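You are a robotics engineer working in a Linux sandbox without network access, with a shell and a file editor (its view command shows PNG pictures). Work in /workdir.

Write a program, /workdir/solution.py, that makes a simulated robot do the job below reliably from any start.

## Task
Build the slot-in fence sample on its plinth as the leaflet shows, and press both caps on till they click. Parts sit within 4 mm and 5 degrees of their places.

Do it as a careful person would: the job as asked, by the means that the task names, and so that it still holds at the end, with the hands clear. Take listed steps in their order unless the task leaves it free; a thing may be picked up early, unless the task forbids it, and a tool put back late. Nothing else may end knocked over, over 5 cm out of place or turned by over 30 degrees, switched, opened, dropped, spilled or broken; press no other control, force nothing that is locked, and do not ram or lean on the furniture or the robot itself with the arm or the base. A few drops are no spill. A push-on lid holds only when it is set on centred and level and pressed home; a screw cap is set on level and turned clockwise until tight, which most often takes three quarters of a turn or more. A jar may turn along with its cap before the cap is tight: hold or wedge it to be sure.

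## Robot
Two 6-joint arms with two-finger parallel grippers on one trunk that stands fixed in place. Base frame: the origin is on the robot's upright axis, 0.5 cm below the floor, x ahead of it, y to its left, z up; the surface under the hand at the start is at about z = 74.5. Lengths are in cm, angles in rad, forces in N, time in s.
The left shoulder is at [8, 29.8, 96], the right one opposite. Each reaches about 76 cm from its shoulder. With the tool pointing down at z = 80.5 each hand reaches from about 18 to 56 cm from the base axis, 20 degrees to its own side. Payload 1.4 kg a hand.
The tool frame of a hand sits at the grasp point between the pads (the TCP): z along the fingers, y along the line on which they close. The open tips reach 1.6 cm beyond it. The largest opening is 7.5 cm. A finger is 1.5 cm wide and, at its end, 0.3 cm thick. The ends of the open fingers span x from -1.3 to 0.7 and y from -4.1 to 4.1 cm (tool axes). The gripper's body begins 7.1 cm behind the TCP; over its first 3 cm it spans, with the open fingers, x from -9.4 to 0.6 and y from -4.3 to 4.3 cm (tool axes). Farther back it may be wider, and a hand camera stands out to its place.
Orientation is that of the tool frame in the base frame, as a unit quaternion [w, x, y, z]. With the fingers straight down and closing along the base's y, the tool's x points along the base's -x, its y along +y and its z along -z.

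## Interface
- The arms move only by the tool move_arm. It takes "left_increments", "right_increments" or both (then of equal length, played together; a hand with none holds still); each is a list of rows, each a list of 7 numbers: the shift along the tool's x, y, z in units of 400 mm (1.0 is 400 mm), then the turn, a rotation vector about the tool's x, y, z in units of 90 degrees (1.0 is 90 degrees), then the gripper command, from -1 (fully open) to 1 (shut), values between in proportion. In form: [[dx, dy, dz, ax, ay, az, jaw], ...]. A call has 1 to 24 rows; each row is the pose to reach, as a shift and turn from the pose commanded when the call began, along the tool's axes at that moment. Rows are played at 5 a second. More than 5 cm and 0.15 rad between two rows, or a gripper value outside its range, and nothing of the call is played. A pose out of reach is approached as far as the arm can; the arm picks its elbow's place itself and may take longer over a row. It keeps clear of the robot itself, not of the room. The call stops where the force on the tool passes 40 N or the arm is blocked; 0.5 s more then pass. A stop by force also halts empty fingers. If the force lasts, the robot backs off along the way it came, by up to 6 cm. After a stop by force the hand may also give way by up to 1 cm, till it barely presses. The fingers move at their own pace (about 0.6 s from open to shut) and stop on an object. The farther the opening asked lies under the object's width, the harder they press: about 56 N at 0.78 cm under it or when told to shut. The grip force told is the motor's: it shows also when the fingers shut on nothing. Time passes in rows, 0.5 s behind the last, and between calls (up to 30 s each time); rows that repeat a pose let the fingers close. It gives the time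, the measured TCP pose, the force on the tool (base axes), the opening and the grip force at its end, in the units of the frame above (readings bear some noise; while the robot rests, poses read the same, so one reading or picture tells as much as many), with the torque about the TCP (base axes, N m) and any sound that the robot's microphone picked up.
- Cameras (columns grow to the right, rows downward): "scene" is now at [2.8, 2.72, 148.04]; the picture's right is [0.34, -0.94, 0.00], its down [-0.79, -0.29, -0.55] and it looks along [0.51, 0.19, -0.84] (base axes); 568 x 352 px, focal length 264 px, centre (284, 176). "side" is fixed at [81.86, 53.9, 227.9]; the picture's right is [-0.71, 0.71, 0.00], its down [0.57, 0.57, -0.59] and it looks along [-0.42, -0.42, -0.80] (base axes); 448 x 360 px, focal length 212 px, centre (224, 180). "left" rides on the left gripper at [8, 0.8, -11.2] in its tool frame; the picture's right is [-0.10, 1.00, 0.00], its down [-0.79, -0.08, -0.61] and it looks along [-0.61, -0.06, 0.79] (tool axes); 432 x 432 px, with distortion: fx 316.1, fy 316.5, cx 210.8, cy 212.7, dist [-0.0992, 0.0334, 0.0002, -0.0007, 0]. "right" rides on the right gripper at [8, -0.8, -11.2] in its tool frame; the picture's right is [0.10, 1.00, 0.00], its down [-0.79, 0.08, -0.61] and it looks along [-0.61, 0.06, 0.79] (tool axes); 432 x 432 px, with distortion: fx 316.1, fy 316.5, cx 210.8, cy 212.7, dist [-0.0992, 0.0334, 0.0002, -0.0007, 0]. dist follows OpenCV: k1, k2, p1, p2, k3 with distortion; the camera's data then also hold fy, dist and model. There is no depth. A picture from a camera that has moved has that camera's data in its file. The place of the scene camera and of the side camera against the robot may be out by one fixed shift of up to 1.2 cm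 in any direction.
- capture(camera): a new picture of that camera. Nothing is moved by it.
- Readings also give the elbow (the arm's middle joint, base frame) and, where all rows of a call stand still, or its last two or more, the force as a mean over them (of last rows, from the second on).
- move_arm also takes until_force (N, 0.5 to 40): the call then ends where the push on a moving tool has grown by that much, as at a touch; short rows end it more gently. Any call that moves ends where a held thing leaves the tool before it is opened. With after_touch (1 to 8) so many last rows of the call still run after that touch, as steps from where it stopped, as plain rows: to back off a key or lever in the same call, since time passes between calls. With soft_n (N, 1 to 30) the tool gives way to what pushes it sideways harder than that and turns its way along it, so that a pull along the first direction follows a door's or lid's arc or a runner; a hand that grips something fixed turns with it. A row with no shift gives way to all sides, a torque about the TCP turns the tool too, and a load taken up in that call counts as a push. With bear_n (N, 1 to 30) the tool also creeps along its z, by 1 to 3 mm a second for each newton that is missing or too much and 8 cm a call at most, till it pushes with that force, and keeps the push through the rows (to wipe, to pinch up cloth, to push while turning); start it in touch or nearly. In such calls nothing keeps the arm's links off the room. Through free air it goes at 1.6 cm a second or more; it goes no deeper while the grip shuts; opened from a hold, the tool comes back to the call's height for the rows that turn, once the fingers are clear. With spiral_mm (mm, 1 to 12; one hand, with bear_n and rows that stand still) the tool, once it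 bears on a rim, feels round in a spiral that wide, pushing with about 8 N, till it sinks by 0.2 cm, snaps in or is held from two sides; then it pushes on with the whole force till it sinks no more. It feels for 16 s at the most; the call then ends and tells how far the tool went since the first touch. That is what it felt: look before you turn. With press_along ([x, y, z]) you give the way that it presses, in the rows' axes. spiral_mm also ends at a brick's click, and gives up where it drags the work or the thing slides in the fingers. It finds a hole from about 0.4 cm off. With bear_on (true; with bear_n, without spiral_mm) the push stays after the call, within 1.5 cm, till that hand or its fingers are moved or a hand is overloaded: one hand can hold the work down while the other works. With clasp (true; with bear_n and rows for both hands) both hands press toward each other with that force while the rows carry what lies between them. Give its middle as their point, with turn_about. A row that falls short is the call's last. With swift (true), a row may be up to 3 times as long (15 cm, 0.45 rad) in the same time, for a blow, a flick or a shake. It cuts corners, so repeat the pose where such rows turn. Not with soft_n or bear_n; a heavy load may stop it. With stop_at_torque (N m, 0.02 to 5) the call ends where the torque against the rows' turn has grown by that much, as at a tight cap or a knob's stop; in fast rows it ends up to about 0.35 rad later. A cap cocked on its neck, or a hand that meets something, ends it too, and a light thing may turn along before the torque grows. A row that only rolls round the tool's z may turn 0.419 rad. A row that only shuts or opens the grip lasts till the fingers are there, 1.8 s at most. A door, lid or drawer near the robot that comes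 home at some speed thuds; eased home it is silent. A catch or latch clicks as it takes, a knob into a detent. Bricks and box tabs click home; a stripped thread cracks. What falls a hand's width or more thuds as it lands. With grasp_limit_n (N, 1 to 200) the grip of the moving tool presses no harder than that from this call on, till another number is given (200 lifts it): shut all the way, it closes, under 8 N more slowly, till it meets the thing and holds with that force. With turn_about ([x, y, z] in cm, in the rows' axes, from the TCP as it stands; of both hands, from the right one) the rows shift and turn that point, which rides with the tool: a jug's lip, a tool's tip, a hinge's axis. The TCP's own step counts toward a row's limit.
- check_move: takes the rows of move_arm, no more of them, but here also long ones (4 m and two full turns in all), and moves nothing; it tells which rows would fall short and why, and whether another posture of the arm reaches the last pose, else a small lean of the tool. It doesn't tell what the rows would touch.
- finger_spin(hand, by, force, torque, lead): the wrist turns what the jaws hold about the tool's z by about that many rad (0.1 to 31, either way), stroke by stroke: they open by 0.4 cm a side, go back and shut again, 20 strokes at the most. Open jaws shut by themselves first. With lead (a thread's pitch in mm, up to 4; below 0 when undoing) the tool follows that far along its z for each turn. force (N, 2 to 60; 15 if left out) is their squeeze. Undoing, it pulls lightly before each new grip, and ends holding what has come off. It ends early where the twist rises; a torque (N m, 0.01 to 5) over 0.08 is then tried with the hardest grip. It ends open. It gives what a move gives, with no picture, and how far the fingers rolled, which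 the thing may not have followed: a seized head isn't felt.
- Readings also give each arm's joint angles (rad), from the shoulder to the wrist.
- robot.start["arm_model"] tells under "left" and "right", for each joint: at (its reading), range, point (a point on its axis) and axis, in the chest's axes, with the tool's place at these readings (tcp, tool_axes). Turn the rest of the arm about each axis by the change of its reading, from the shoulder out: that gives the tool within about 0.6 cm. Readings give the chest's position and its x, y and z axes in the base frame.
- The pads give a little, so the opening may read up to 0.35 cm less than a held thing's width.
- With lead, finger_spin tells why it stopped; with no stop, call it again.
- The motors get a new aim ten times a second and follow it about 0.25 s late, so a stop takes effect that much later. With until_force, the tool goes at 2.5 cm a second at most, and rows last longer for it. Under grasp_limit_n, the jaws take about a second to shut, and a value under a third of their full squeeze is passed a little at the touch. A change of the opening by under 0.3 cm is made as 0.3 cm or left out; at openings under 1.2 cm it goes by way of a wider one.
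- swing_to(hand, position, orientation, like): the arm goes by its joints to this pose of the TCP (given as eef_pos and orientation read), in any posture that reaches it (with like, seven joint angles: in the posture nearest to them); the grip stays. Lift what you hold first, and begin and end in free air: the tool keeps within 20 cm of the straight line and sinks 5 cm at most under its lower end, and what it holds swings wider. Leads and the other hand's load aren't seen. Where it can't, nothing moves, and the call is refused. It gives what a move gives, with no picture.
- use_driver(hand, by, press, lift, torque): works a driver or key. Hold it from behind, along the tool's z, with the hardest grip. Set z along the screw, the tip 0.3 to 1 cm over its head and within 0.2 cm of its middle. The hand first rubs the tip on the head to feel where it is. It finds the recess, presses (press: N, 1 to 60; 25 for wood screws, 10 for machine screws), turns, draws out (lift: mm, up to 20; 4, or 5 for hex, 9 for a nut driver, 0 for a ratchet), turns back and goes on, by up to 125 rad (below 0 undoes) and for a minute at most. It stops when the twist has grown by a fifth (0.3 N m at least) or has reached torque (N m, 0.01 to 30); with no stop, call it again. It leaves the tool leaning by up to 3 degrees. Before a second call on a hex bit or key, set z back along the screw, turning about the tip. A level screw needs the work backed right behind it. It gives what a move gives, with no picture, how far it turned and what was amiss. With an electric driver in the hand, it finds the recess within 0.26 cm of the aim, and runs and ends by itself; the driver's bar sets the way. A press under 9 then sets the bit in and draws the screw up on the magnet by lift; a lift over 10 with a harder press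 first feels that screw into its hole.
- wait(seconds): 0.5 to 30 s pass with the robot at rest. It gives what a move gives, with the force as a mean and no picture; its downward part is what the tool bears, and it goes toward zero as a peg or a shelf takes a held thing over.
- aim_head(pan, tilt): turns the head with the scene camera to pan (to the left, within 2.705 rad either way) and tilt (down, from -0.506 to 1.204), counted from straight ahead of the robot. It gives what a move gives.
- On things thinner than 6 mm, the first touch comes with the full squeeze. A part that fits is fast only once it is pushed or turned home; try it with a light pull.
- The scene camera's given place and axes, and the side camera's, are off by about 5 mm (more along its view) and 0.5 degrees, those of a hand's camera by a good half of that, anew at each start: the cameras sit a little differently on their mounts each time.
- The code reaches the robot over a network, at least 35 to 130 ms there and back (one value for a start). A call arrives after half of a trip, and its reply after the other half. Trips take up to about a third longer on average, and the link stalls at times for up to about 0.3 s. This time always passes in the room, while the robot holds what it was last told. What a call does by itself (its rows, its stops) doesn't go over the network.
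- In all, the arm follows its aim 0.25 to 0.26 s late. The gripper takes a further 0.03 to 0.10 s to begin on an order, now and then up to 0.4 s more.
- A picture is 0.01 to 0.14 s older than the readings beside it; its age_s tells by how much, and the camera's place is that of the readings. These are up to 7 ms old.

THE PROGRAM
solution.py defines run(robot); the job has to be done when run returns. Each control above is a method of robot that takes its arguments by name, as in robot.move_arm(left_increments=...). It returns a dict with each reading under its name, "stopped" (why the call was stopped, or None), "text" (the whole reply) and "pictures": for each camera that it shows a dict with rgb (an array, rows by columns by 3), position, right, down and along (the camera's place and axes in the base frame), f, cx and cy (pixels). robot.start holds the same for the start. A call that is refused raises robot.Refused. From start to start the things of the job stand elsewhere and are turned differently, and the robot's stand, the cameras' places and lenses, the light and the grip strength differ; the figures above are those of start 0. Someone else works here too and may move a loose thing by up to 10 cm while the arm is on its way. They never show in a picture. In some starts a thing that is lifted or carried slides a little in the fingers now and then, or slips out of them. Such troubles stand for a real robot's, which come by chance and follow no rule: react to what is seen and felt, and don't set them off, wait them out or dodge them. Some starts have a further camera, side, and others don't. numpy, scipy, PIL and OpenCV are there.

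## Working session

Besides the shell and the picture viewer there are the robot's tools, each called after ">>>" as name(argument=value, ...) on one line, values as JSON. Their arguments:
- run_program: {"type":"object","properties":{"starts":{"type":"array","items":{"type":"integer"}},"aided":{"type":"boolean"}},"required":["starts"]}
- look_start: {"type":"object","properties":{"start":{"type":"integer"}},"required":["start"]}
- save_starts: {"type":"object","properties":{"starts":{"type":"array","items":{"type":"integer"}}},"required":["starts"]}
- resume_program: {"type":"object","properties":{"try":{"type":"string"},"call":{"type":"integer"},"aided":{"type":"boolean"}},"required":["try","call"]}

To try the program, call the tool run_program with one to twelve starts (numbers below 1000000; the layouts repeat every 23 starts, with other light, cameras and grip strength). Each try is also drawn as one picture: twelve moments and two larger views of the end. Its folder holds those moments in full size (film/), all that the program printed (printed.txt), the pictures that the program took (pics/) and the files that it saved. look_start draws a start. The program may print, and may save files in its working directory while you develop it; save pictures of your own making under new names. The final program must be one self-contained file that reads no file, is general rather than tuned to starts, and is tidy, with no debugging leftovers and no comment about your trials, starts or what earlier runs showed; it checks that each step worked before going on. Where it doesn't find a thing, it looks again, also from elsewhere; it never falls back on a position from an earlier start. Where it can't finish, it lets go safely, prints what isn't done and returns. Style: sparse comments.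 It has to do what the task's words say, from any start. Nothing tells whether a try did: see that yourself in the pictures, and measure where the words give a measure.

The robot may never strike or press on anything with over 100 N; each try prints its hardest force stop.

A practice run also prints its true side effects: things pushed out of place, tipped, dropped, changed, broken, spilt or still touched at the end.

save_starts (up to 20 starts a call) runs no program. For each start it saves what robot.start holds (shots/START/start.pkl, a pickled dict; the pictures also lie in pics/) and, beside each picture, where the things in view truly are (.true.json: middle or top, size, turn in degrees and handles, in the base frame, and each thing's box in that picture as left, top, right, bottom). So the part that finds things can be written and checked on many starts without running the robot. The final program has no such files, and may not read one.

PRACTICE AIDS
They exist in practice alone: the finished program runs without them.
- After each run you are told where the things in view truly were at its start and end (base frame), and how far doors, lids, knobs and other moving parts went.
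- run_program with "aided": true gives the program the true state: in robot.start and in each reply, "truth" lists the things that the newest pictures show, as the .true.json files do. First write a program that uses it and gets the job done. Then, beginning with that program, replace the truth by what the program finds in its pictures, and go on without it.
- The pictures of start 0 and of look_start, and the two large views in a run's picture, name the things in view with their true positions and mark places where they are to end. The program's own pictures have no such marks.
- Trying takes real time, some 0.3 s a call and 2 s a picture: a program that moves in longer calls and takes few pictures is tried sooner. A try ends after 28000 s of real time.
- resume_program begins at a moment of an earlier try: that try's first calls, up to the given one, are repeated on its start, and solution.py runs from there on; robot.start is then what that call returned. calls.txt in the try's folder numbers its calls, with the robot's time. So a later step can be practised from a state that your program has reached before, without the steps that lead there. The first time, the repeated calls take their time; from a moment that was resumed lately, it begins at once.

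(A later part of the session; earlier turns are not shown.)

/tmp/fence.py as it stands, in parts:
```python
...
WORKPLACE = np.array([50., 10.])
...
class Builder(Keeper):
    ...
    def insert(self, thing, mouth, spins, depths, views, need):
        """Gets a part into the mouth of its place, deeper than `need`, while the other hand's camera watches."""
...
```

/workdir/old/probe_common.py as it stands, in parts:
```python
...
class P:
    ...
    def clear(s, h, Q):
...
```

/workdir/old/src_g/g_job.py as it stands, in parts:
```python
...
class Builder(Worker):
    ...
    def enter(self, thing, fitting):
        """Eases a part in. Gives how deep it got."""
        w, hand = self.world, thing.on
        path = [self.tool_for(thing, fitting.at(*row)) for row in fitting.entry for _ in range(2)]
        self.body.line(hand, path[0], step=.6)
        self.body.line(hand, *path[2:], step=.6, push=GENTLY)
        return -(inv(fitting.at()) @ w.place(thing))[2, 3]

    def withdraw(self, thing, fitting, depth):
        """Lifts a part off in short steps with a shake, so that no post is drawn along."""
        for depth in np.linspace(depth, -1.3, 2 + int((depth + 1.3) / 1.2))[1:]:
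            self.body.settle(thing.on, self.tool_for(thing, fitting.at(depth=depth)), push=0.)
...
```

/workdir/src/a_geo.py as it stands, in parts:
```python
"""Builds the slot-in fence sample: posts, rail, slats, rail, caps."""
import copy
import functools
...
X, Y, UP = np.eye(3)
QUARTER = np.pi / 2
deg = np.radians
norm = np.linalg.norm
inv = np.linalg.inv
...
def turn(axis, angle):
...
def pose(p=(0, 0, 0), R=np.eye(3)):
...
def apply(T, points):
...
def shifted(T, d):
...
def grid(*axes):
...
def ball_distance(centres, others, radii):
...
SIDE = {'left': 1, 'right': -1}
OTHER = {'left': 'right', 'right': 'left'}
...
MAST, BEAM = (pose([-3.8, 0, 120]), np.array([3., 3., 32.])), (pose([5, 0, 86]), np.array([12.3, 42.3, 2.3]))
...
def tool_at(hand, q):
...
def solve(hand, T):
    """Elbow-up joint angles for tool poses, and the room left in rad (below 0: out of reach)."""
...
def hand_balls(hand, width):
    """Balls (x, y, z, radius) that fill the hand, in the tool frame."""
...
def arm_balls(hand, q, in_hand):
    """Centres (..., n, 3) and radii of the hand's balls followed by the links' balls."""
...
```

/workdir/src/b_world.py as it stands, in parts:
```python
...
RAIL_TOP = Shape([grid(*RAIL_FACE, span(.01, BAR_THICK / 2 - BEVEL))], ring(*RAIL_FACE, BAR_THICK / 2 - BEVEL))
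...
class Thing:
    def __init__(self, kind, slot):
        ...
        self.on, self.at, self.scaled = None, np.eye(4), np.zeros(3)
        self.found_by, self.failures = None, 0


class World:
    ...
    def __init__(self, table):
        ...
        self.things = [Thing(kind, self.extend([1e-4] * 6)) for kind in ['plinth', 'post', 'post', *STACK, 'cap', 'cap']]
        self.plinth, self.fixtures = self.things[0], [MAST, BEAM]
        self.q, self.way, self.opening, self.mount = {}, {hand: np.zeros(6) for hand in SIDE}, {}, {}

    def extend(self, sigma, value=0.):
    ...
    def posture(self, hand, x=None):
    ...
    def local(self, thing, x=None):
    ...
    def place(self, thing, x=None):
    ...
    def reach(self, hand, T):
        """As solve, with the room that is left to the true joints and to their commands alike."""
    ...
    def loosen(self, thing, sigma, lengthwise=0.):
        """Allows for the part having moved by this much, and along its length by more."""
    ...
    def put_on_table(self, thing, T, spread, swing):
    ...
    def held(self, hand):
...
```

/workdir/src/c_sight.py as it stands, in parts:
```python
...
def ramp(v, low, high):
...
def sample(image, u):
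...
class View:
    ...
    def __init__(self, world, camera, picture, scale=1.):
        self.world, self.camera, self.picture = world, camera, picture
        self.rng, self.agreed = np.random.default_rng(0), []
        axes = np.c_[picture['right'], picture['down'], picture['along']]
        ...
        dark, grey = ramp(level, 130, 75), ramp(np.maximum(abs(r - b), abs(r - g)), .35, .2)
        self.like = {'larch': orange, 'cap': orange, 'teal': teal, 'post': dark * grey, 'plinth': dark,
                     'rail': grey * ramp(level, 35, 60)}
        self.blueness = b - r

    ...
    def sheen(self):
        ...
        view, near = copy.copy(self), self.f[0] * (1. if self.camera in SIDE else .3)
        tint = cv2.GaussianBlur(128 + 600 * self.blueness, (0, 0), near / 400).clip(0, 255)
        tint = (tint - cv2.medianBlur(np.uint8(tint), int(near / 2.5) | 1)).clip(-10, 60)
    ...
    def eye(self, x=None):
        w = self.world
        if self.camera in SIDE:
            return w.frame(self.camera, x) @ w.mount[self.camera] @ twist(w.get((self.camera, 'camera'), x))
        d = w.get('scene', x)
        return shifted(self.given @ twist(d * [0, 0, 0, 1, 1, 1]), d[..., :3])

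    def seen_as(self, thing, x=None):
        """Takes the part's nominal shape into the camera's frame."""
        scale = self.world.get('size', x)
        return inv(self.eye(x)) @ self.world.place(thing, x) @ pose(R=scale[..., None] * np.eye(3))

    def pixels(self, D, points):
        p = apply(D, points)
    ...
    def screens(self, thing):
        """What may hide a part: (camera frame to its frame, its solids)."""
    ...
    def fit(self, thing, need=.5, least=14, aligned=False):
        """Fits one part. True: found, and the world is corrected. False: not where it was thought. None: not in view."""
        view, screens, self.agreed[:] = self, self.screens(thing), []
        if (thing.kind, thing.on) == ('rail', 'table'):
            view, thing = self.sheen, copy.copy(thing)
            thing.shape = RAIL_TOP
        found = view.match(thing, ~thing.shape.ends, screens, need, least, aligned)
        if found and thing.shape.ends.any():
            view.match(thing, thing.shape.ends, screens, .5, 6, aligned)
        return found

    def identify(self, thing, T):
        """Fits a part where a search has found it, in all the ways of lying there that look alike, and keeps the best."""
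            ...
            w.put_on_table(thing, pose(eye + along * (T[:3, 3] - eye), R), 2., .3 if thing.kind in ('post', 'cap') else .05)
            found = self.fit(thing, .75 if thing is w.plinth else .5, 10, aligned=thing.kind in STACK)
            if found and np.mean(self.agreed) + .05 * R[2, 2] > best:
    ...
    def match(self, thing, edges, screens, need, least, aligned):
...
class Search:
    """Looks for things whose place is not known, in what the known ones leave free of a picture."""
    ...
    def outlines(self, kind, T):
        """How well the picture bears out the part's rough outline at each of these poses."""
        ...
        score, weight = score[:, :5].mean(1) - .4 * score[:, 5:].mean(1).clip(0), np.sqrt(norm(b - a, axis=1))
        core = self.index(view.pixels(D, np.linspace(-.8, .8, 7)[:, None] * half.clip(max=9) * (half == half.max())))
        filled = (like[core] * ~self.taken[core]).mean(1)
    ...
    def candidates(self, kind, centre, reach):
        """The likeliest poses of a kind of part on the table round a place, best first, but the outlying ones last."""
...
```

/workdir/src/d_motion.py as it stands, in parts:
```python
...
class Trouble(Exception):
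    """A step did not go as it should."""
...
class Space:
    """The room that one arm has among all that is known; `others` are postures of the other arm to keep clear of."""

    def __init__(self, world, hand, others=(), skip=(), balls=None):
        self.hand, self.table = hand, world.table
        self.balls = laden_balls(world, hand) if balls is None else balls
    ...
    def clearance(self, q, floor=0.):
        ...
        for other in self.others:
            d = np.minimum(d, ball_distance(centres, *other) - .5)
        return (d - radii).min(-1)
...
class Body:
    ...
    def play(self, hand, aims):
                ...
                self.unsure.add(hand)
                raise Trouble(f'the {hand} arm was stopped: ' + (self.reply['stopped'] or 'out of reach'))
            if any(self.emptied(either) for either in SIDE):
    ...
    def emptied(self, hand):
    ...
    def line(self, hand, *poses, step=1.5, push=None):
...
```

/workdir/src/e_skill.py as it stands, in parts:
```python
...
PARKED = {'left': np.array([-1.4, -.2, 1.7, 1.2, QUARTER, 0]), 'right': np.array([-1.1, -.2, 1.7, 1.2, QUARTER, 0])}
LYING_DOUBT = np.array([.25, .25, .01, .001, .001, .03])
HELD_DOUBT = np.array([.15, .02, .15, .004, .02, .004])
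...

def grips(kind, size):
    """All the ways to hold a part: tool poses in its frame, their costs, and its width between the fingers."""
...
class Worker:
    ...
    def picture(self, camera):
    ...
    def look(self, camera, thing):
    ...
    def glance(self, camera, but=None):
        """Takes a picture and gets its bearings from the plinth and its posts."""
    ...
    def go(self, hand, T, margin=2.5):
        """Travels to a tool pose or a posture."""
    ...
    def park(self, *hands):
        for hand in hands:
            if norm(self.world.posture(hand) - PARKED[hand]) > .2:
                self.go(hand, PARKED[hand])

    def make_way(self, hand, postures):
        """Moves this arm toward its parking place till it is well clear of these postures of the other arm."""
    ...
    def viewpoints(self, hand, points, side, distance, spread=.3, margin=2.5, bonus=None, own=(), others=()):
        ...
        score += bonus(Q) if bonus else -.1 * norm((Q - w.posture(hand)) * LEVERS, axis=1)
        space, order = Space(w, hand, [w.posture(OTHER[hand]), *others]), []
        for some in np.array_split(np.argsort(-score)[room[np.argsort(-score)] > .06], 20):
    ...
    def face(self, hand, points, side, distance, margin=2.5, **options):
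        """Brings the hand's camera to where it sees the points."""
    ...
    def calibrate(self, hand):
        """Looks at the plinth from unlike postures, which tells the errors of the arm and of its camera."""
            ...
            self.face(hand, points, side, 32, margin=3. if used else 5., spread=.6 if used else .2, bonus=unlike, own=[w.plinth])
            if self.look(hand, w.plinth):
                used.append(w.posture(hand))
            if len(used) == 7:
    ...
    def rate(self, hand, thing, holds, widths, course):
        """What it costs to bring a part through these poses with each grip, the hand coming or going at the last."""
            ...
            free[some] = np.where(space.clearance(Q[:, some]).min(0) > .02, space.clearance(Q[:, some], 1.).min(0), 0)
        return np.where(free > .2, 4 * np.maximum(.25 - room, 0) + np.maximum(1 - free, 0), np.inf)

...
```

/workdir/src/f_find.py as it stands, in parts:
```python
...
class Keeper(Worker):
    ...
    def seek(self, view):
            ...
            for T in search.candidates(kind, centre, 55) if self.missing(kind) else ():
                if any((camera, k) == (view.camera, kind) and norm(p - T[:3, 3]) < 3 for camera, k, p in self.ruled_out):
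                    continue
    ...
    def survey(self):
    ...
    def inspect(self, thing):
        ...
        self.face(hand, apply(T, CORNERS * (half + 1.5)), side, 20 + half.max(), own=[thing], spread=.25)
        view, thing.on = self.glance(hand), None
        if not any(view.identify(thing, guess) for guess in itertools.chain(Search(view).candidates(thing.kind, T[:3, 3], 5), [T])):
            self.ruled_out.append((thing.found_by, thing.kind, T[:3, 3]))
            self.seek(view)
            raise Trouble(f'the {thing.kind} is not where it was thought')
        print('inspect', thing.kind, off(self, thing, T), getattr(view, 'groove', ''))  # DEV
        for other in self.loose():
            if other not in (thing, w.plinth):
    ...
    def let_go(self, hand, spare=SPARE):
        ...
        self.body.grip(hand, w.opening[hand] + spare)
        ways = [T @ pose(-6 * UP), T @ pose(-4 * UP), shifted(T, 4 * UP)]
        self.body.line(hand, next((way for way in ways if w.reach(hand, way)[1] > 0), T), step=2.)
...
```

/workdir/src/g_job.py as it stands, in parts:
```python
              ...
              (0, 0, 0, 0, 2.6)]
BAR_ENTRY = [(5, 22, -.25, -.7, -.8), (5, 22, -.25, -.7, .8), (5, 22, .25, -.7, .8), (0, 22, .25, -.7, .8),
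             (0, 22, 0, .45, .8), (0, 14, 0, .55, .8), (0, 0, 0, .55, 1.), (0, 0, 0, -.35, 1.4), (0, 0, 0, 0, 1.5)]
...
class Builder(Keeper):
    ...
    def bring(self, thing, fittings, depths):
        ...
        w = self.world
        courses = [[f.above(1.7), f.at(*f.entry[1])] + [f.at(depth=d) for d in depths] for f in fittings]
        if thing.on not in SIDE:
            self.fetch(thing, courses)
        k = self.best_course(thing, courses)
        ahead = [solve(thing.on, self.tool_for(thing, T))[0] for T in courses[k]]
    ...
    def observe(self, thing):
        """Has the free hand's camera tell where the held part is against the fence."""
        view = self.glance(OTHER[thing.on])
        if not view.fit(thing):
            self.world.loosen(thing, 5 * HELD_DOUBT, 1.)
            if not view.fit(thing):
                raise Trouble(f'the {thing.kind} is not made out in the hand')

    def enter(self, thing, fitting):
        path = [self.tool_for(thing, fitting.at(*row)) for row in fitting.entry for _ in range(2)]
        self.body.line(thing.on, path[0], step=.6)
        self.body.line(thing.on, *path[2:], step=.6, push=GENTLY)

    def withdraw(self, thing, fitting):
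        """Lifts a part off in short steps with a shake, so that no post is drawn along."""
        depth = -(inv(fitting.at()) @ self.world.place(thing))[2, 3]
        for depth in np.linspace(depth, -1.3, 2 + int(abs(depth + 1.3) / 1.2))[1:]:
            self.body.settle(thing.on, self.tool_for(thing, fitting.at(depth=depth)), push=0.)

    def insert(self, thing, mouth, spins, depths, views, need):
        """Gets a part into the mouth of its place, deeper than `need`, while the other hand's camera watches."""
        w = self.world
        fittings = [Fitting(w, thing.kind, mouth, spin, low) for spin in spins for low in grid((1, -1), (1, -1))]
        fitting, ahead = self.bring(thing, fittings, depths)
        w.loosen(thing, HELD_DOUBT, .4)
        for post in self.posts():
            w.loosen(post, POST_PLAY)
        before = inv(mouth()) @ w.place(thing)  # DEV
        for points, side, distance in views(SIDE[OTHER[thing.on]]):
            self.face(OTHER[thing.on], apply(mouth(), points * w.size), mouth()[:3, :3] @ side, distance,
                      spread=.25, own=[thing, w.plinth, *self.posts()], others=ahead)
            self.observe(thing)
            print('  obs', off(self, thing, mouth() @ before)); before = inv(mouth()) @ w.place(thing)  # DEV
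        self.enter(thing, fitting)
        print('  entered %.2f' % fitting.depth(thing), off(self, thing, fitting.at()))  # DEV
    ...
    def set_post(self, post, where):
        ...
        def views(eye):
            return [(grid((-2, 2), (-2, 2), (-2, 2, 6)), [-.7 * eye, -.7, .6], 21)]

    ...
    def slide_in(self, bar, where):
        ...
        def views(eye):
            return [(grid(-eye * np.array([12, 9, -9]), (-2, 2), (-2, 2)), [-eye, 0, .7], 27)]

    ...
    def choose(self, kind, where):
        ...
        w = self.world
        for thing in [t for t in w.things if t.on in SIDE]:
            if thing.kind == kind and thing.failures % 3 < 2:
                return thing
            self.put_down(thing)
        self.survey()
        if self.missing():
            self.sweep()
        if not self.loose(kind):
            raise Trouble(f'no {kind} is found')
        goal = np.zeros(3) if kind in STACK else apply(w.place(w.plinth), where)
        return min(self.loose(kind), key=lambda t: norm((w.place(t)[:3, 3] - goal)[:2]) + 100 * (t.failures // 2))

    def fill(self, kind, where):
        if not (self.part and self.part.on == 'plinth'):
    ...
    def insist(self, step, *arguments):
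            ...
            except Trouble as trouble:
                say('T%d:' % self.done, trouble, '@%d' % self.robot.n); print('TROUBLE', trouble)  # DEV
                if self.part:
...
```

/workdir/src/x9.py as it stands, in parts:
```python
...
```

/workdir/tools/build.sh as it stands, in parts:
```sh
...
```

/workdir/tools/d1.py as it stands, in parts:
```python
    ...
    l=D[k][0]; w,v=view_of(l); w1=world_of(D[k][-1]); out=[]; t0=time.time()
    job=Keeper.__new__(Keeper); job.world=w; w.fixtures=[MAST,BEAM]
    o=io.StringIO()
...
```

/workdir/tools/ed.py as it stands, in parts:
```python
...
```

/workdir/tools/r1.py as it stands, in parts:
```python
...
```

View /workdir/v/a.png

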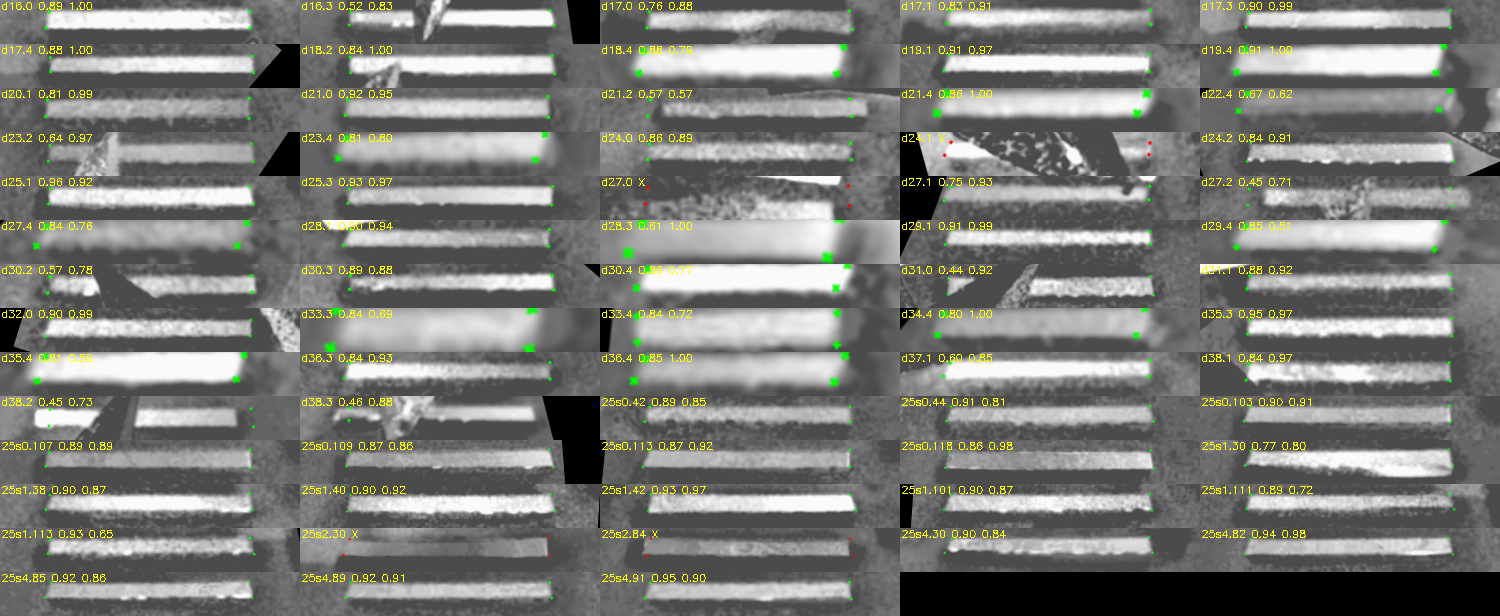

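```bash
cd /workdir/tools; export OMP_NUM_THREADS=1; sed -i 's/job.world=w; w.fix/job.world=w; job.ruled_out=[]; w.fix/' d1.py; cat > r4.py <<'EOF'
from r1 import *
seen={}
for name,l,i in S:
    w,v=view_of(l); t=w.things[i]; T=w.place(t); t.on=None; Se=Search(v)
    ok=any(v.identify(t,G) for G in Se.candidates('rail',T[:3,3],5)); t.on='table'
    if not ok and name[0]=='d': continue
    lg=np.log(cv2.GaussianBlur(v.rgb,(0,0),1.)+12); D=v.seen_as(t)
    top=np.median(sample(lg,v.pixels(D,grid(np.arange(-9,9.1,.5),(-.3,.3),[.85])))[:,0],0); bg=np.median(sample(lg,v.pixels(D,grid(np.arange(-9,9.1,.5),(-4.5,4.5),[-.85])))[:,0],0)
    f=lambda P:np.median(sample(lg,v.pixels(D,P))[:,0]@np.array([[-1,0],[0,-1],[1,1]]),0)
    d=f(grid(np.arange(-9,9.1,.5),(-.3,.3),[.85]))-f(grid(np.arange(-12,12.1,.5),(-4.5,4.5),[-.85]))
    seen.setdefault(name.split('.')[0],[]).append('%d,%d'%tuple(np.round(100*d)))
print('; '.join(k+': '+' '.join(a[:3]) for k,a in seen.items()))
EOF
python r4.py & python d1.py | sed -E 's/\| po.*\| ra/| ra/' > /tmp/d1.txt; wait; cat /tmp/d1.txt
```

```text
d16: 11,5 9,2; d17: 7,6 9,5 7,4; d18: 10,7 12,9; d19: 12,8 10,7; d20: 4,4; d21: 8,7 5,4 10,9; d22: 4,3; d23: 5,4 8,6; d24: 7,6 5,5; d25: 10,6 7,5; d27: 7,5 6,4 5,4; d28: 6,5 6,5; d29: 9,4 9,5; d30: 6,3 7,4 14,8; d31: 5,2 6,3; d32: 7,6; d33: 7,5 8,5; d34: 6,3; d35: 9,7 11,11; d36: 9,6 8,6; d37: 12,10; d38: 8,6 9,6 6,5; 25s0: 6,2 6,3 5,2; 25s1: 7,5 11,7 10,6; 25s2: -1,2 3,6; 25s4: 6,3 7,4 6,4
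16 pl .48 | ra .85 .86 6.0s
17 pl .54 | ra .90 .87 5.6s
18 pl .62 | ra .86 .84 5.7s
19 pl .53 | ra .89 .88 6.0s
20 pl .56 | ra .87 .74 5.4s
21 pl .44 | ra .85 .85 4.9s
22 pl .61 | ra .88 .85 4.7s
23 pl .45 | ra .85 .82 5.5s
24 pl .48 | ra .89 .87 5.6s
25 pl .41 | ra .91 .85 5.7s
26 pl .49 | ra .87 .82 5.1s
27 pl .58 | ra .82 .75<1.3,1> 5.2s
28 pl .54 | ra .80 .62 5.6s
29 pl .44 | ra .89 .90 5.5s
30 pl .56 | ra .89 .89 5.2s
31 pl .66 | ra .88 .83<1.3,1> 4.6s
32 pl .60 | ra .89 .88 5.1s
33 pl .38 | ra .81 .79 5.9s
34 pl .49 | ra .85 .71 5.5s
35 pl .42 | ra .89 .87 5.7s
36 pl .41 | ra .89 .86 5.5s
37 pl .63 | ra .88 .86 5.4s
38 pl .63 | ra .92 .82 5.1s
```

```bash
cd /workdir/tools; export OMP_NUM_THREADS=1; python - <<'EOF'
from ed import sub
sub('c_sight.py',"self.blueness = b - r","self.blueness = b - (r + g) / 2","128 + 600 * self.blueness","128 + 700 * self.blueness",
"""        view, screens, self.agreed[:] = self, self.screens(thing), []
        if (thing.kind, thing.on) == ('rail', 'table'):
            view, thing = self.sheen, copy.copy(thing)
            thing.shape = RAIL_TOP
        found = view.match(thing, ~thing.shape.ends, screens, need, least, aligned)
        if found and thing.shape.ends.any():
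            view.match(thing, thing.shape.ends, screens, .5, 6, aligned)
        return found
""","""        screens, ways = self.screens(thing), [(self, thing)]
        if (thing.kind, thing.on) == ('rail', 'table'):
            ways.insert(0, (self.sheen, copy.copy(thing)))
            ways[0][1].shape = RAIL_TOP
        for view, model in ways:
            self.agreed.clear()
            found = view.match(model, ~model.shape.ends, screens, need, least, aligned)
            if found:
                view.match(model, model.shape.ends, screens, .5, 6, aligned)
                break
        return found
""")
EOF
cat > d5.py <<'EOF'
from lib import *
D=pickle.load(open('det.pkl','rb')); S=[(k,D[k][0]) for k in sorted(D)]
S+=[(r.split('/')[-2],load(r.split('/')[-2])['looks'][0]) for r in sorted(glob.glob('/workdir/runs/025*/log.pkl'))]
for k,l in S:
    out=[]; w,v=view_of(l); Se=Search(v)
    for T in list(itertools.islice(Se.candidates('plinth',WORKPLACE,55),3)):
        w,v=view_of(l); v.last=None; ok=v.identify(w.plinth,T); out.append('%d:%d/%d'%(T[0,3],100*Se.outlines('plinth',T[None])[0],100*v.last['support'] if v.last else 0))
    print(k,*out,end=' | ')
EOF
python d5.py
```

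```text
16 57:48/98 74:39/66 79:37/57 | 17 61:54/100 63:38/100 75:32/72 | 18 54:61/100 73:36/39 79:34/42 | 19 51:53/100 77:37/48 69:35/41 | 20 52:55/100 69:39/64 74:35/60 | 21 51:43/100 69:37/48 53:27/40 | 22 57:60/100 79:40/58 56:35/100 | 23 53:45/100 57:33/38 65:30/27 | 24 55:47/100 80:33/47 78:29/41 | 25 52:41/100 57:33/100 58:30/45 | 26 57:49/100 58:41/100 80:35/51 | 27 54:58/100 70:37/55 55:34/100 | 28 56:54/97 79:34/48 74:32/35 | 29 59:44/100 79:39/42 61:35/49 | 30 55:55/100 59:39/100 75:31/46 | 31 60:66/100 60:33/100 62:46/100 | 32 55:60/100 54:33/100 74:32/38 | 33 51:37/100 74:32/65 68:32/52 | 34 56:49/100 75:39/66 81:38/58 | 35 55:42/92 57:38/50 66:32/40 | 36 55:40/100 75:31/27 75:31/55 | 37 58:62/100 59:46/100 60:44/100 | 38 55:62/100 56:37/100 76:36/64 | 025_start0 55:44/97 56:35/97 72:32/64 | 025_start1 55:58/100 59:36/100 73:34/61 | 025_start2 53:63/100 66:31/44 56:30/100 | 025_start3 76:37/51 81:35/50 83:31/44 | 025_start4 54:49/100 70:38/55 72:35/51 | 025_start5 57:42/100 81:39/70 76:38/64 | 
```

```bash
cd /workdir/tools; export OMP_NUM_THREADS=1; cat > d6.py <<'EOF'
from lib import *
D=pickle.load(open('det.pkl','rb')); S=[(k,D[k][0]) for k in sorted(D)]
S+=[(r.split('/')[-2],load(r.split('/')[-2])['looks'][0]) for r in sorted(glob.glob('/workdir/runs/025*/log.pkl'))]
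for k,l in S:
    w,v=view_of(l); t=[t for t in l['truth'] if 'plinth' in t['name']][0]; w.put_on_table(w.plinth,pose(t['centre'],turn(2,deg(t['yaw']))),1,.02); ok=v.fit(w.plinth)
    r,g,b=np.log(np.median(sample(v.rgb,v.pixels(v.seen_as(w.plinth),grid(range(-5,6),range(-2,5),[2.26])))[:,0],0)+12)
    print(str(k)[-2:],'' if ok else '!','%d,%d,%d'%(np.exp((r+g+b)/3)-12,100*(r-b),100*(r-g)),end=' | ')
EOF
python d6.py
```

```text
16  24,69,25 | 17  36,30,21 | 18  30,32,20 | 19  31,39,23 | 20  42,32,17 | 21  27,38,20 | 22  39,29,15 | 23  27,30,22 | 24  31,50,28 | 25  31,41,25 | 26  35,29,16 | 27  39,35,16 | 28  39,35,17 | 29  32,35,18 | 30  26,57,30 | 31  37,27,16 | 32  46,40,26 | 33  28,44,17 | 34  33,33,24 | 35  27,49,26 | 36  32,28,20 | 37  41,28,16 | 38  30,32,15 | t0  26,41,21 | t1  28,40,25 | t2  40,41,21 | t3  26,50,25 | t4  31,35,22 | t5  43,33,18 | 
```

```bash
cd /workdir/tools; export OMP_NUM_THREADS=1; python - <<'EOF'
from ed import sub
sub('c_sight.py',"""'post': dark * grey, 'plinth': dark,
                     'rail': grey * ramp(level, 35, 60)}""","""'post': dark * grey, 'rail': grey * ramp(level, 35, 60),
                     'plinth': dark * (.5 + .5 * ramp(r - g, .04, .12))}""",".75 if thing is w.plinth",".8 if thing is w.plinth",
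"np.linspace(-.8, .8, 7)[:, None] * half.clip(max=9) * (half == half.max())","np.linspace(-.8, .8, 7)[:, None] * half.clip(max=8) * (half == half.max())")
EOF
python - <<'EOF'
from lib import *
l=load('025_start3')['looks'][0]; w,v=view_of(l); t=[t for t in l['truth'] if 'plinth' in t['name']][0]
Se=Search(v); w.put_on_table(w.plinth,pose(t['centre'],turn(2,deg(t['yaw']))),1,.02); x=w.x.copy(); ok=v.fit(w.plinth); print(w.size,w.table,Se.outlines('plinth',w.place(w.plinth)[None]))
sheet([overlay(v,2)[150:450,300:800],cv2.resize(np.uint8(np.dstack([v.like['plinth']*255]*3)),None,fx=2,fy=2)[150:450,300:800]],2)
EOF
python d5.py
```

```text
1.0508346178547094 74.40771655314074 [0.56]
16 57:63/98 57:32/100 58:29/98 | 17 61:67/100 64:32/100 61:27/100 | 18 54:55/100 73:29/44 75:26/36 | 19 51:70/100 54:33/100 69:32/42 | 20 52:58/100 70:31/66 51:27/100 | 21 51:45/100 49:27/100 51:26/100 | 22 57:61/100 56:34/100 58:33/97 | 23 54:58/100 56:28/100 56:25/100 | 24 56:60/100 53:30/100 59:29/100 | 25 53:58/100 57:27/100 55:26/100 | 26 56:56/100 59:40/100 54:29/100 | 27 54:59/100 52:32/100 70:28/46 | 28 56:65/97 57:34/97 79:28/35 | 29 59:54/100 60:30/51 59:29/100 | 30 55:53/100 59:31/100 59:27/34 | 31 61:61/100 60:30/100 62:30/100 | 32 55:70/100 54:33/100 56:31/57 | 33 51:50/100 54:28/100 49:27/100 | 34 56:54/100 57:28/100 54:28/55 | 35 55:48/94 54:28/92 57:28/54 | 36 56:45/100 | 37 59:66/100 60:37/100 58:35/100 | 38 55:47/97 56:26/97 | 025_start0 55:60/97 56:33/97 56:32/97 | 025_start1 56:71/100 59:34/100 53:34/100 | 025_start2 53:65/100 55:29/100 51:29/100 | 025_start3 57:42/98 59:33/97 77:30/51 | 025_start4 54:54/100 71:29/63 53:27/100 | 025_start5 57:61/100 58:30/100 60:28/100 | 
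```

View /workdir/v/a.png

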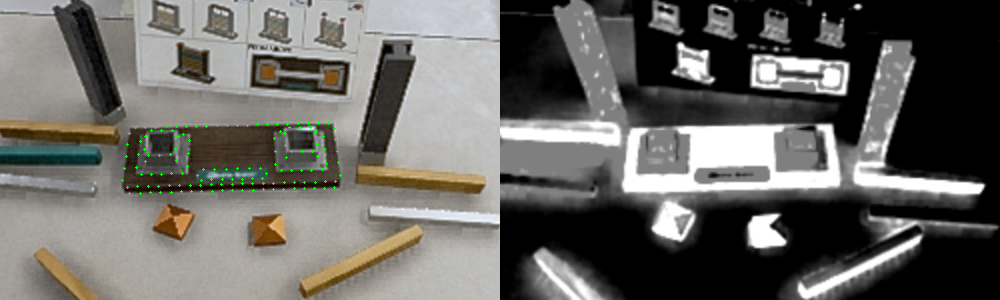

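```bash
cd /workdir/tools; export OMP_NUM_THREADS=1; grep "! 355" ../runs/025_start0/dev.txt | cut -c1-420; python - <<'EOF'
from lib import *
L=load('025_start0'); w=world_of(L['looks'][98])
for m in L['moves']:
    if m['n'] in (354,355):
        for qa in m['aims'][[0,1,-1]]:
            qr=[a for a in L['moves'] if a['h']=='right' and a['n']<355][-1]['aims'][-1]
            A=arm_balls('left',qa,hand_balls('left',2.9)); B=arm_balls('right',qr,hand_balls('right',7.5)); d=norm(A[0][:,None]-B[0],axis=-1)-A[1][:,None]-B[1]
            i,j=np.unravel_index(d.argmin(),d.shape); print(m['n'],d.min(),i,j,A[0][i],B[0][j])
print(tool_at('left',qa)[:3],tool_at('right',qr)[:3])
EOF
```

```text
   ! 355 None {'left hand out of reach, approached as far as the arm can': 'row 2 (row 2: the arm would meet the other arm; short by 0.4 cm and 0.0 rad)'}
354 1.2578705306475693 51 24 [ 36.967  11.498 115.424] [ 39.844   6.137 114.473]
354 1.2578705306475693 51 24 [ 36.967  11.498 115.424] [ 39.844   6.137 114.473]
354 1.2578705306475693 51 24 [ 36.967  11.498 115.424] [ 39.844   6.137 114.473]
355 1.4736466190980748 51 24 [ 36.755  11.713 114.45 ] [ 39.844   6.137 114.473]
355 1.4405484222520217 51 24 [ 36.781  11.668 113.983] [ 39.844   6.137 114.473]
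355 5.033783158122714 24 4 [ 41.894  12.017 103.513] [ 47.025   9.361 106.973]
[[ -0.228  -0.029   0.973  48.073]
 [  0.973   0.036   0.229  21.851]
 [ -0.042   0.999   0.02  100.032]] [[  0.832  -0.517   0.203  50.116]
 [ -0.439  -0.39    0.809  10.413]
 [ -0.339  -0.762  -0.551 109.654]]
```

```bash
cd /workdir/tools; export OMP_NUM_THREADS=1; python - <<'EOF'
from ed import sub
sub('c_sight.py',"'plinth': dark * (.5 + .5 * ramp(r - g, .04, .12))}","'plinth': .4 * dark + .6 * ramp(level, 100, 60) * ramp(r - g, .04, .12)}",
"self.rng, self.agreed = np.random.default_rng(0), []","self.rng, self.agreed, self.found = np.random.default_rng(0), [], []",
"""                view.match(model, model.shape.ends, screens, .5, 6, aligned)
""","""                view.match(model, model.shape.ends, screens, .5, 6, aligned)
                self.found.append(thing)
""")
sub('b_world.py',"""        self.plinth, self.fixtures = self.things[0], [MAST, BEAM]
        self.q, self.way, self.opening, self.mount = {}, {hand: np.zeros(6) for hand in SIDE}, {}, {}
""","""        self.plinth, self.prior = self.things[0], (self.x, self.P)
        self.q, self.way, self.opening, self.mount = {}, {hand: np.zeros(6) for hand in SIDE}, {}, {}
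        self.forget()

    def forget(self):
        self.x, self.P, self.fixtures = self.prior[0].copy(), self.prior[1].copy(), [MAST, BEAM]
        for thing in self.things:
            thing.on = None
""")
sub('d_motion.py',"others=(), skip=(), balls=None):\n        self.hand, self.table = hand, world.table","others=(), skip=(), balls=None, apart=.5):\n        self.hand, self.table, self.apart = hand, world.table, apart",
"ball_distance(centres, *other) - .5)","ball_distance(centres, *other) - self.apart)")
sub('e_skill.py',"LYING_DOUBT =","WAITING = {'left': np.array([-.5, 0, 1.4, .9, QUARTER, 0]), 'right': np.array([.5, 0, 1.4, .9, QUARTER, 0])}\nLYING_DOUBT =",
"""        for hand in hands:
            if norm(self.world.posture(hand) - PARKED[hand]) > .2:
                self.go(hand, PARKED[hand])
""","""        for hand in hands:
            q = (WAITING if self.world.held(hand) else PARKED)[hand]
            if norm(self.world.posture(hand) - q) > .2:
                self.go(hand, q)
""",
"Space(w, hand, [w.posture(OTHER[hand]), *others]), []","Space(w, hand, [w.posture(OTHER[hand]), *others], apart=2.), []",
"            if self.look(hand, w.plinth):\n","            if self.picture(hand).fit(w.plinth, need=.7):\n",
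"4 * np.maximum(.25 - room, 0) + np.maximum(1 - free, 0), np.inf)","cramp(room) + np.maximum(1 - free, 0), np.inf)",
"def grips(kind, size):","""def cramp(room):
    return 4 * np.maximum(.25 - room, 0) + 15 * np.maximum(.1 - room, 0)


def grips(kind, size):""",
"""        w = self.world
        costs = [self.rate(thing.on, thing, inv(w.local(thing))[None], np.array([w.opening[thing.on] - 1]), c)[0] for c in courses]
        return int(np.argmin(np.minimum(costs, 9) + .5 * self.rng.random(len(costs)) * (thing.failures > 0)))
""","""        w, hand = self.world, thing.on
        Q, room = w.reach(hand, self.tool_for(thing, np.array(courses)))
        free = Space(w, hand, balls=hand_balls(hand, w.opening[hand] + .7)).clearance(Q).min(1)
        costs = cramp(room.min(1)) + np.maximum(1.3 - free, 0) + .5 * self.rng.random(len(free)) * (thing.failures > 0)
        costs[(room.min(1) < 0) | (free < -.2)] = np.inf
        if costs.min() == np.inf:
            raise Trouble(f'the {thing.kind} lies badly in the hand')
        return costs.argmin()
""")
sub('f_find.py',"""        view, thing.on = self.glance(hand), None
        if not any(view.identify(thing, guess) for guess in itertools.chain(Search(view).candidates(thing.kind, T[:3, 3], 5), [T])):
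            self.ruled_out.append((thing.found_by, thing.kind, T[:3, 3]))
""","""        view, thing.on = self.glance(hand), None
        found = any(view.identify(thing, guess) for guess in Search(view).candidates(thing.kind, T[:3, 3], 5))
        thing.on = 'table'
        if not found and not view.fit(thing):
            thing.on = None
            self.ruled_out.append((thing.found_by, thing.kind, T[:3, 3]))
""",
"[T @ pose(-6 * UP), T @ pose(-4 * UP), shifted(T, 4 * UP)]","[T @ pose(-7 * UP), T @ pose(-4 * UP), shifted(T, 4 * UP)]",
"if any((camera, k) == (view.camera, kind) and norm(p - T[:3, 3]) < 3 for camera, k, p in self.ruled_out):",
"if sum((camera, k) == (view.camera, kind) and norm(p - T[:3, 3]) < 6 for camera, k, p in self.ruled_out) > 1:")
sub('g_job.py',"[[f.above(1.7), f.at(*f.entry[1])] +","[[f.above(1.7), f.at(*f.entry[1]), f.at(*f.entry[2])] +",
"""        view = self.glance(OTHER[thing.on])
        if not view.fit(thing):
            self.world.loosen(thing, 5 * HELD_DOUBT, 1.)
            if not view.fit(thing):
                raise Trouble(f'the {thing.kind} is not made out in the hand')
""","""        view = self.glance(OTHER[thing.on])
        if view.fit(thing) is False:
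            self.world.loosen(thing, 4 * HELD_DOUBT, .8)
            view.fit(thing)
        return thing in view.found[1:]

    def watch(self, thing, mouth, views, ahead):
        \"\"\"Looks from one side after another till it is well known where the part is over its place.\"\"\"
        w, eye, seen = self.world, OTHER[thing.on], False
        w.loosen(thing, HELD_DOUBT, .4)
        for post in self.posts():
            w.loosen(post, POST_PLAY)
        self.picture(thing.on); before = inv(mouth()) @ w.place(thing)  # DEV
        for points, side, distance in views(SIDE[eye]):
            with contextlib.suppress(Trouble):
                self.face(eye, apply(mouth(), points * w.size), mouth()[:3, :3] @ side, distance,
                          spread=.25, own=[thing, w.plinth, *self.posts()], others=ahead)
                seen |= self.observe(thing)
            if self.body.unsure or self.body.emptied(thing.on):
                raise Trouble('something went amiss while looking')
            doubt = w.spread(lambda x: (inv(w.place(w.plinth, x)) @ w.place(thing, x))[..., :3, 3]).max()
            print('  obs', seen, '%.2f' % doubt, off(self, thing, mouth() @ before)); before = inv(mouth()) @ w.place(thing)  # DEV
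            if seen and doubt < .045:
                return
        if not seen:
            raise Trouble(f'the {thing.kind} is not made out over its place')
""",
"""        w.loosen(thing, HELD_DOUBT, .4)
        for post in self.posts():
            w.loosen(post, POST_PLAY)
        before = inv(mouth()) @ w.place(thing)  # DEV
        for points, side, distance in views(SIDE[OTHER[thing.on]]):
            self.face(OTHER[thing.on], apply(mouth(), points * w.size), mouth()[:3, :3] @ side, distance,
                      spread=.25, own=[thing, w.plinth, *self.posts()], others=ahead)
            self.observe(thing)
            print('  obs', off(self, thing, mouth() @ before)); before = inv(mouth()) @ w.place(thing)  # DEV
""","""        self.watch(thing, mouth, views, ahead)
""",
"""        self.body.line(thing.on, path[0], step=.6)
""","""        self.body.line(thing.on, path[0], step=.6)
        print('  start', off(self, thing, fitting.above()))  # DEV
""",
"return [(grid((-2, 2), (-2, 2), (-2, 2, 6)), [-.7 * eye, -.7, .6], 21)]","return [(grid((-2, 2), (-2, 2), (-2, 2, 6)), side, 21) for side in ([-.7 * eye, -.7, .6], [0, -1, .8])]",
"return [(grid(-eye * np.array([12, 9, -9]), (-2, 2), (-2, 2)), [-eye, 0, .7], 27)]","""points = grid(-eye * np.array([12, 9, -9]), (-2, 2), (-2, 2))
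            return [(points, [-eye, 0, .7], 29), (points, [-.7 * eye, -1, .5], 29)]""",
"""BAR_ENTRY = [(5, 22, -.25, -.7, -.8), (5, 22, -.25, -.7, .8),""","""BAR_ENTRY = [(5, 22, -.4, -.7, -.8), (5, 22, -.4, -.7, .8),""",
"""        for thing in [t for t in w.things if t.on in SIDE]:
            if thing.kind == kind and thing.failures % 3 < 2:
                return thing
            self.put_down(thing)
        self.survey()
        if self.missing():
""","""        self.survey()
        if not w.plinth.on:
            raise Trouble('the plinth is not found')
        for thing in [t for t in w.things if t.on in SIDE]:
            if thing.failures < thing.failures_when_taken + 2:
                return thing
            self.put_down(thing)
        if self.missing():
""",
"""            self.fetch(thing, courses)
""","""            thing.failures_when_taken = thing.failures
            self.fetch(thing, courses)
""",
"""        self.survey()
        if not self.world.plinth.on:
            raise Trouble('the plinth is not found')
        for hand in SIDE:
            self.calibrate(hand)
""","""        w = self.world
        self.park(*SIDE)
        w.forget()
        self.survey()
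        if not w.plinth.on:
            self.robot.aim_head(pan=self.rng.uniform(-.2, .7), tilt=self.rng.uniform(.8, 1.1))
            raise Trouble('the plinth is not found')
        for hand in SIDE:
            self.calibrate(hand)
        if not self.picture('scene').fit(w.plinth, need=.8):
            raise Trouble('the plinth has been moved')
""",
"say('T%d:' % self.done, trouble, '@%d' % self.robot.n)","say('T%d:' % self.done, str(trouble).replace('the ', '')[:70])")
sub('a_geo.py',"import copy","import contextlib\nimport copy")
sub('b_world.py',"self.found_by, self.failures = None, 0","self.found_by, self.failures, self.failures_when_taken = None, 0, 0")
sub('d_motion.py',"""raise Trouble(f'the {hand} arm was stopped: ' + (self.reply['stopped'] or 'out of reach'))""","""raise Trouble(self.reply['stopped'] or f'the {hand} arm fell short')""")
EOF
cd ..; tools/build.sh src/x9.py; cd tools; python - <<'EOF'
from lib import *
for h in SIDE: print(tool_at(h,WAITING[h])[:3,2:].T.ravel(),tool_at(h,PARKED[h])[:3,3],solve(h,tool_at(h,WAITING[h]))[1])
EOF
python d5.py | tr '|' '\n' | awk '{printf "%s ",$2}'
```

```text
1776 solution.py
[  0.654   0.358  -0.666  41.201  49.23  113.185] [ 10.6    56.668 105.986] 0.5605036958957403
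[  0.654   0.358  -0.666  41.201 -10.77  113.185] [ 18.275 -54.117 105.986] 0.5605036958957403
57:68/98 61:70/100 54:55/100 51:74/100 52:60/100 51:44/100 57:63/100 54:61/100 56:63/100 53:64/100 57:59/100 53:60/100 56:68/97 59:55/100 55:54/100 61:60/100 55:72/100 51:53/100 56:57/100 55:51/92 56:47/100 59:67/100 55:44/97 55:64/97 56:75/100 54:66/100 57:46/98 55:57/100 57:65/100  
```

```bash
cd /workdir/tools; python - <<'EOF'
from ed import sub
sub('f_find.py',"""        self.park(*SIDE)
        view, belief""","""        self.park(*[hand for hand in SIDE if not (w.held(hand) and w.plinth.on)])
        view, belief""")
EOF
cd ..; tools/build.sh src/x9.py
```

```text
1776 solution.py
```

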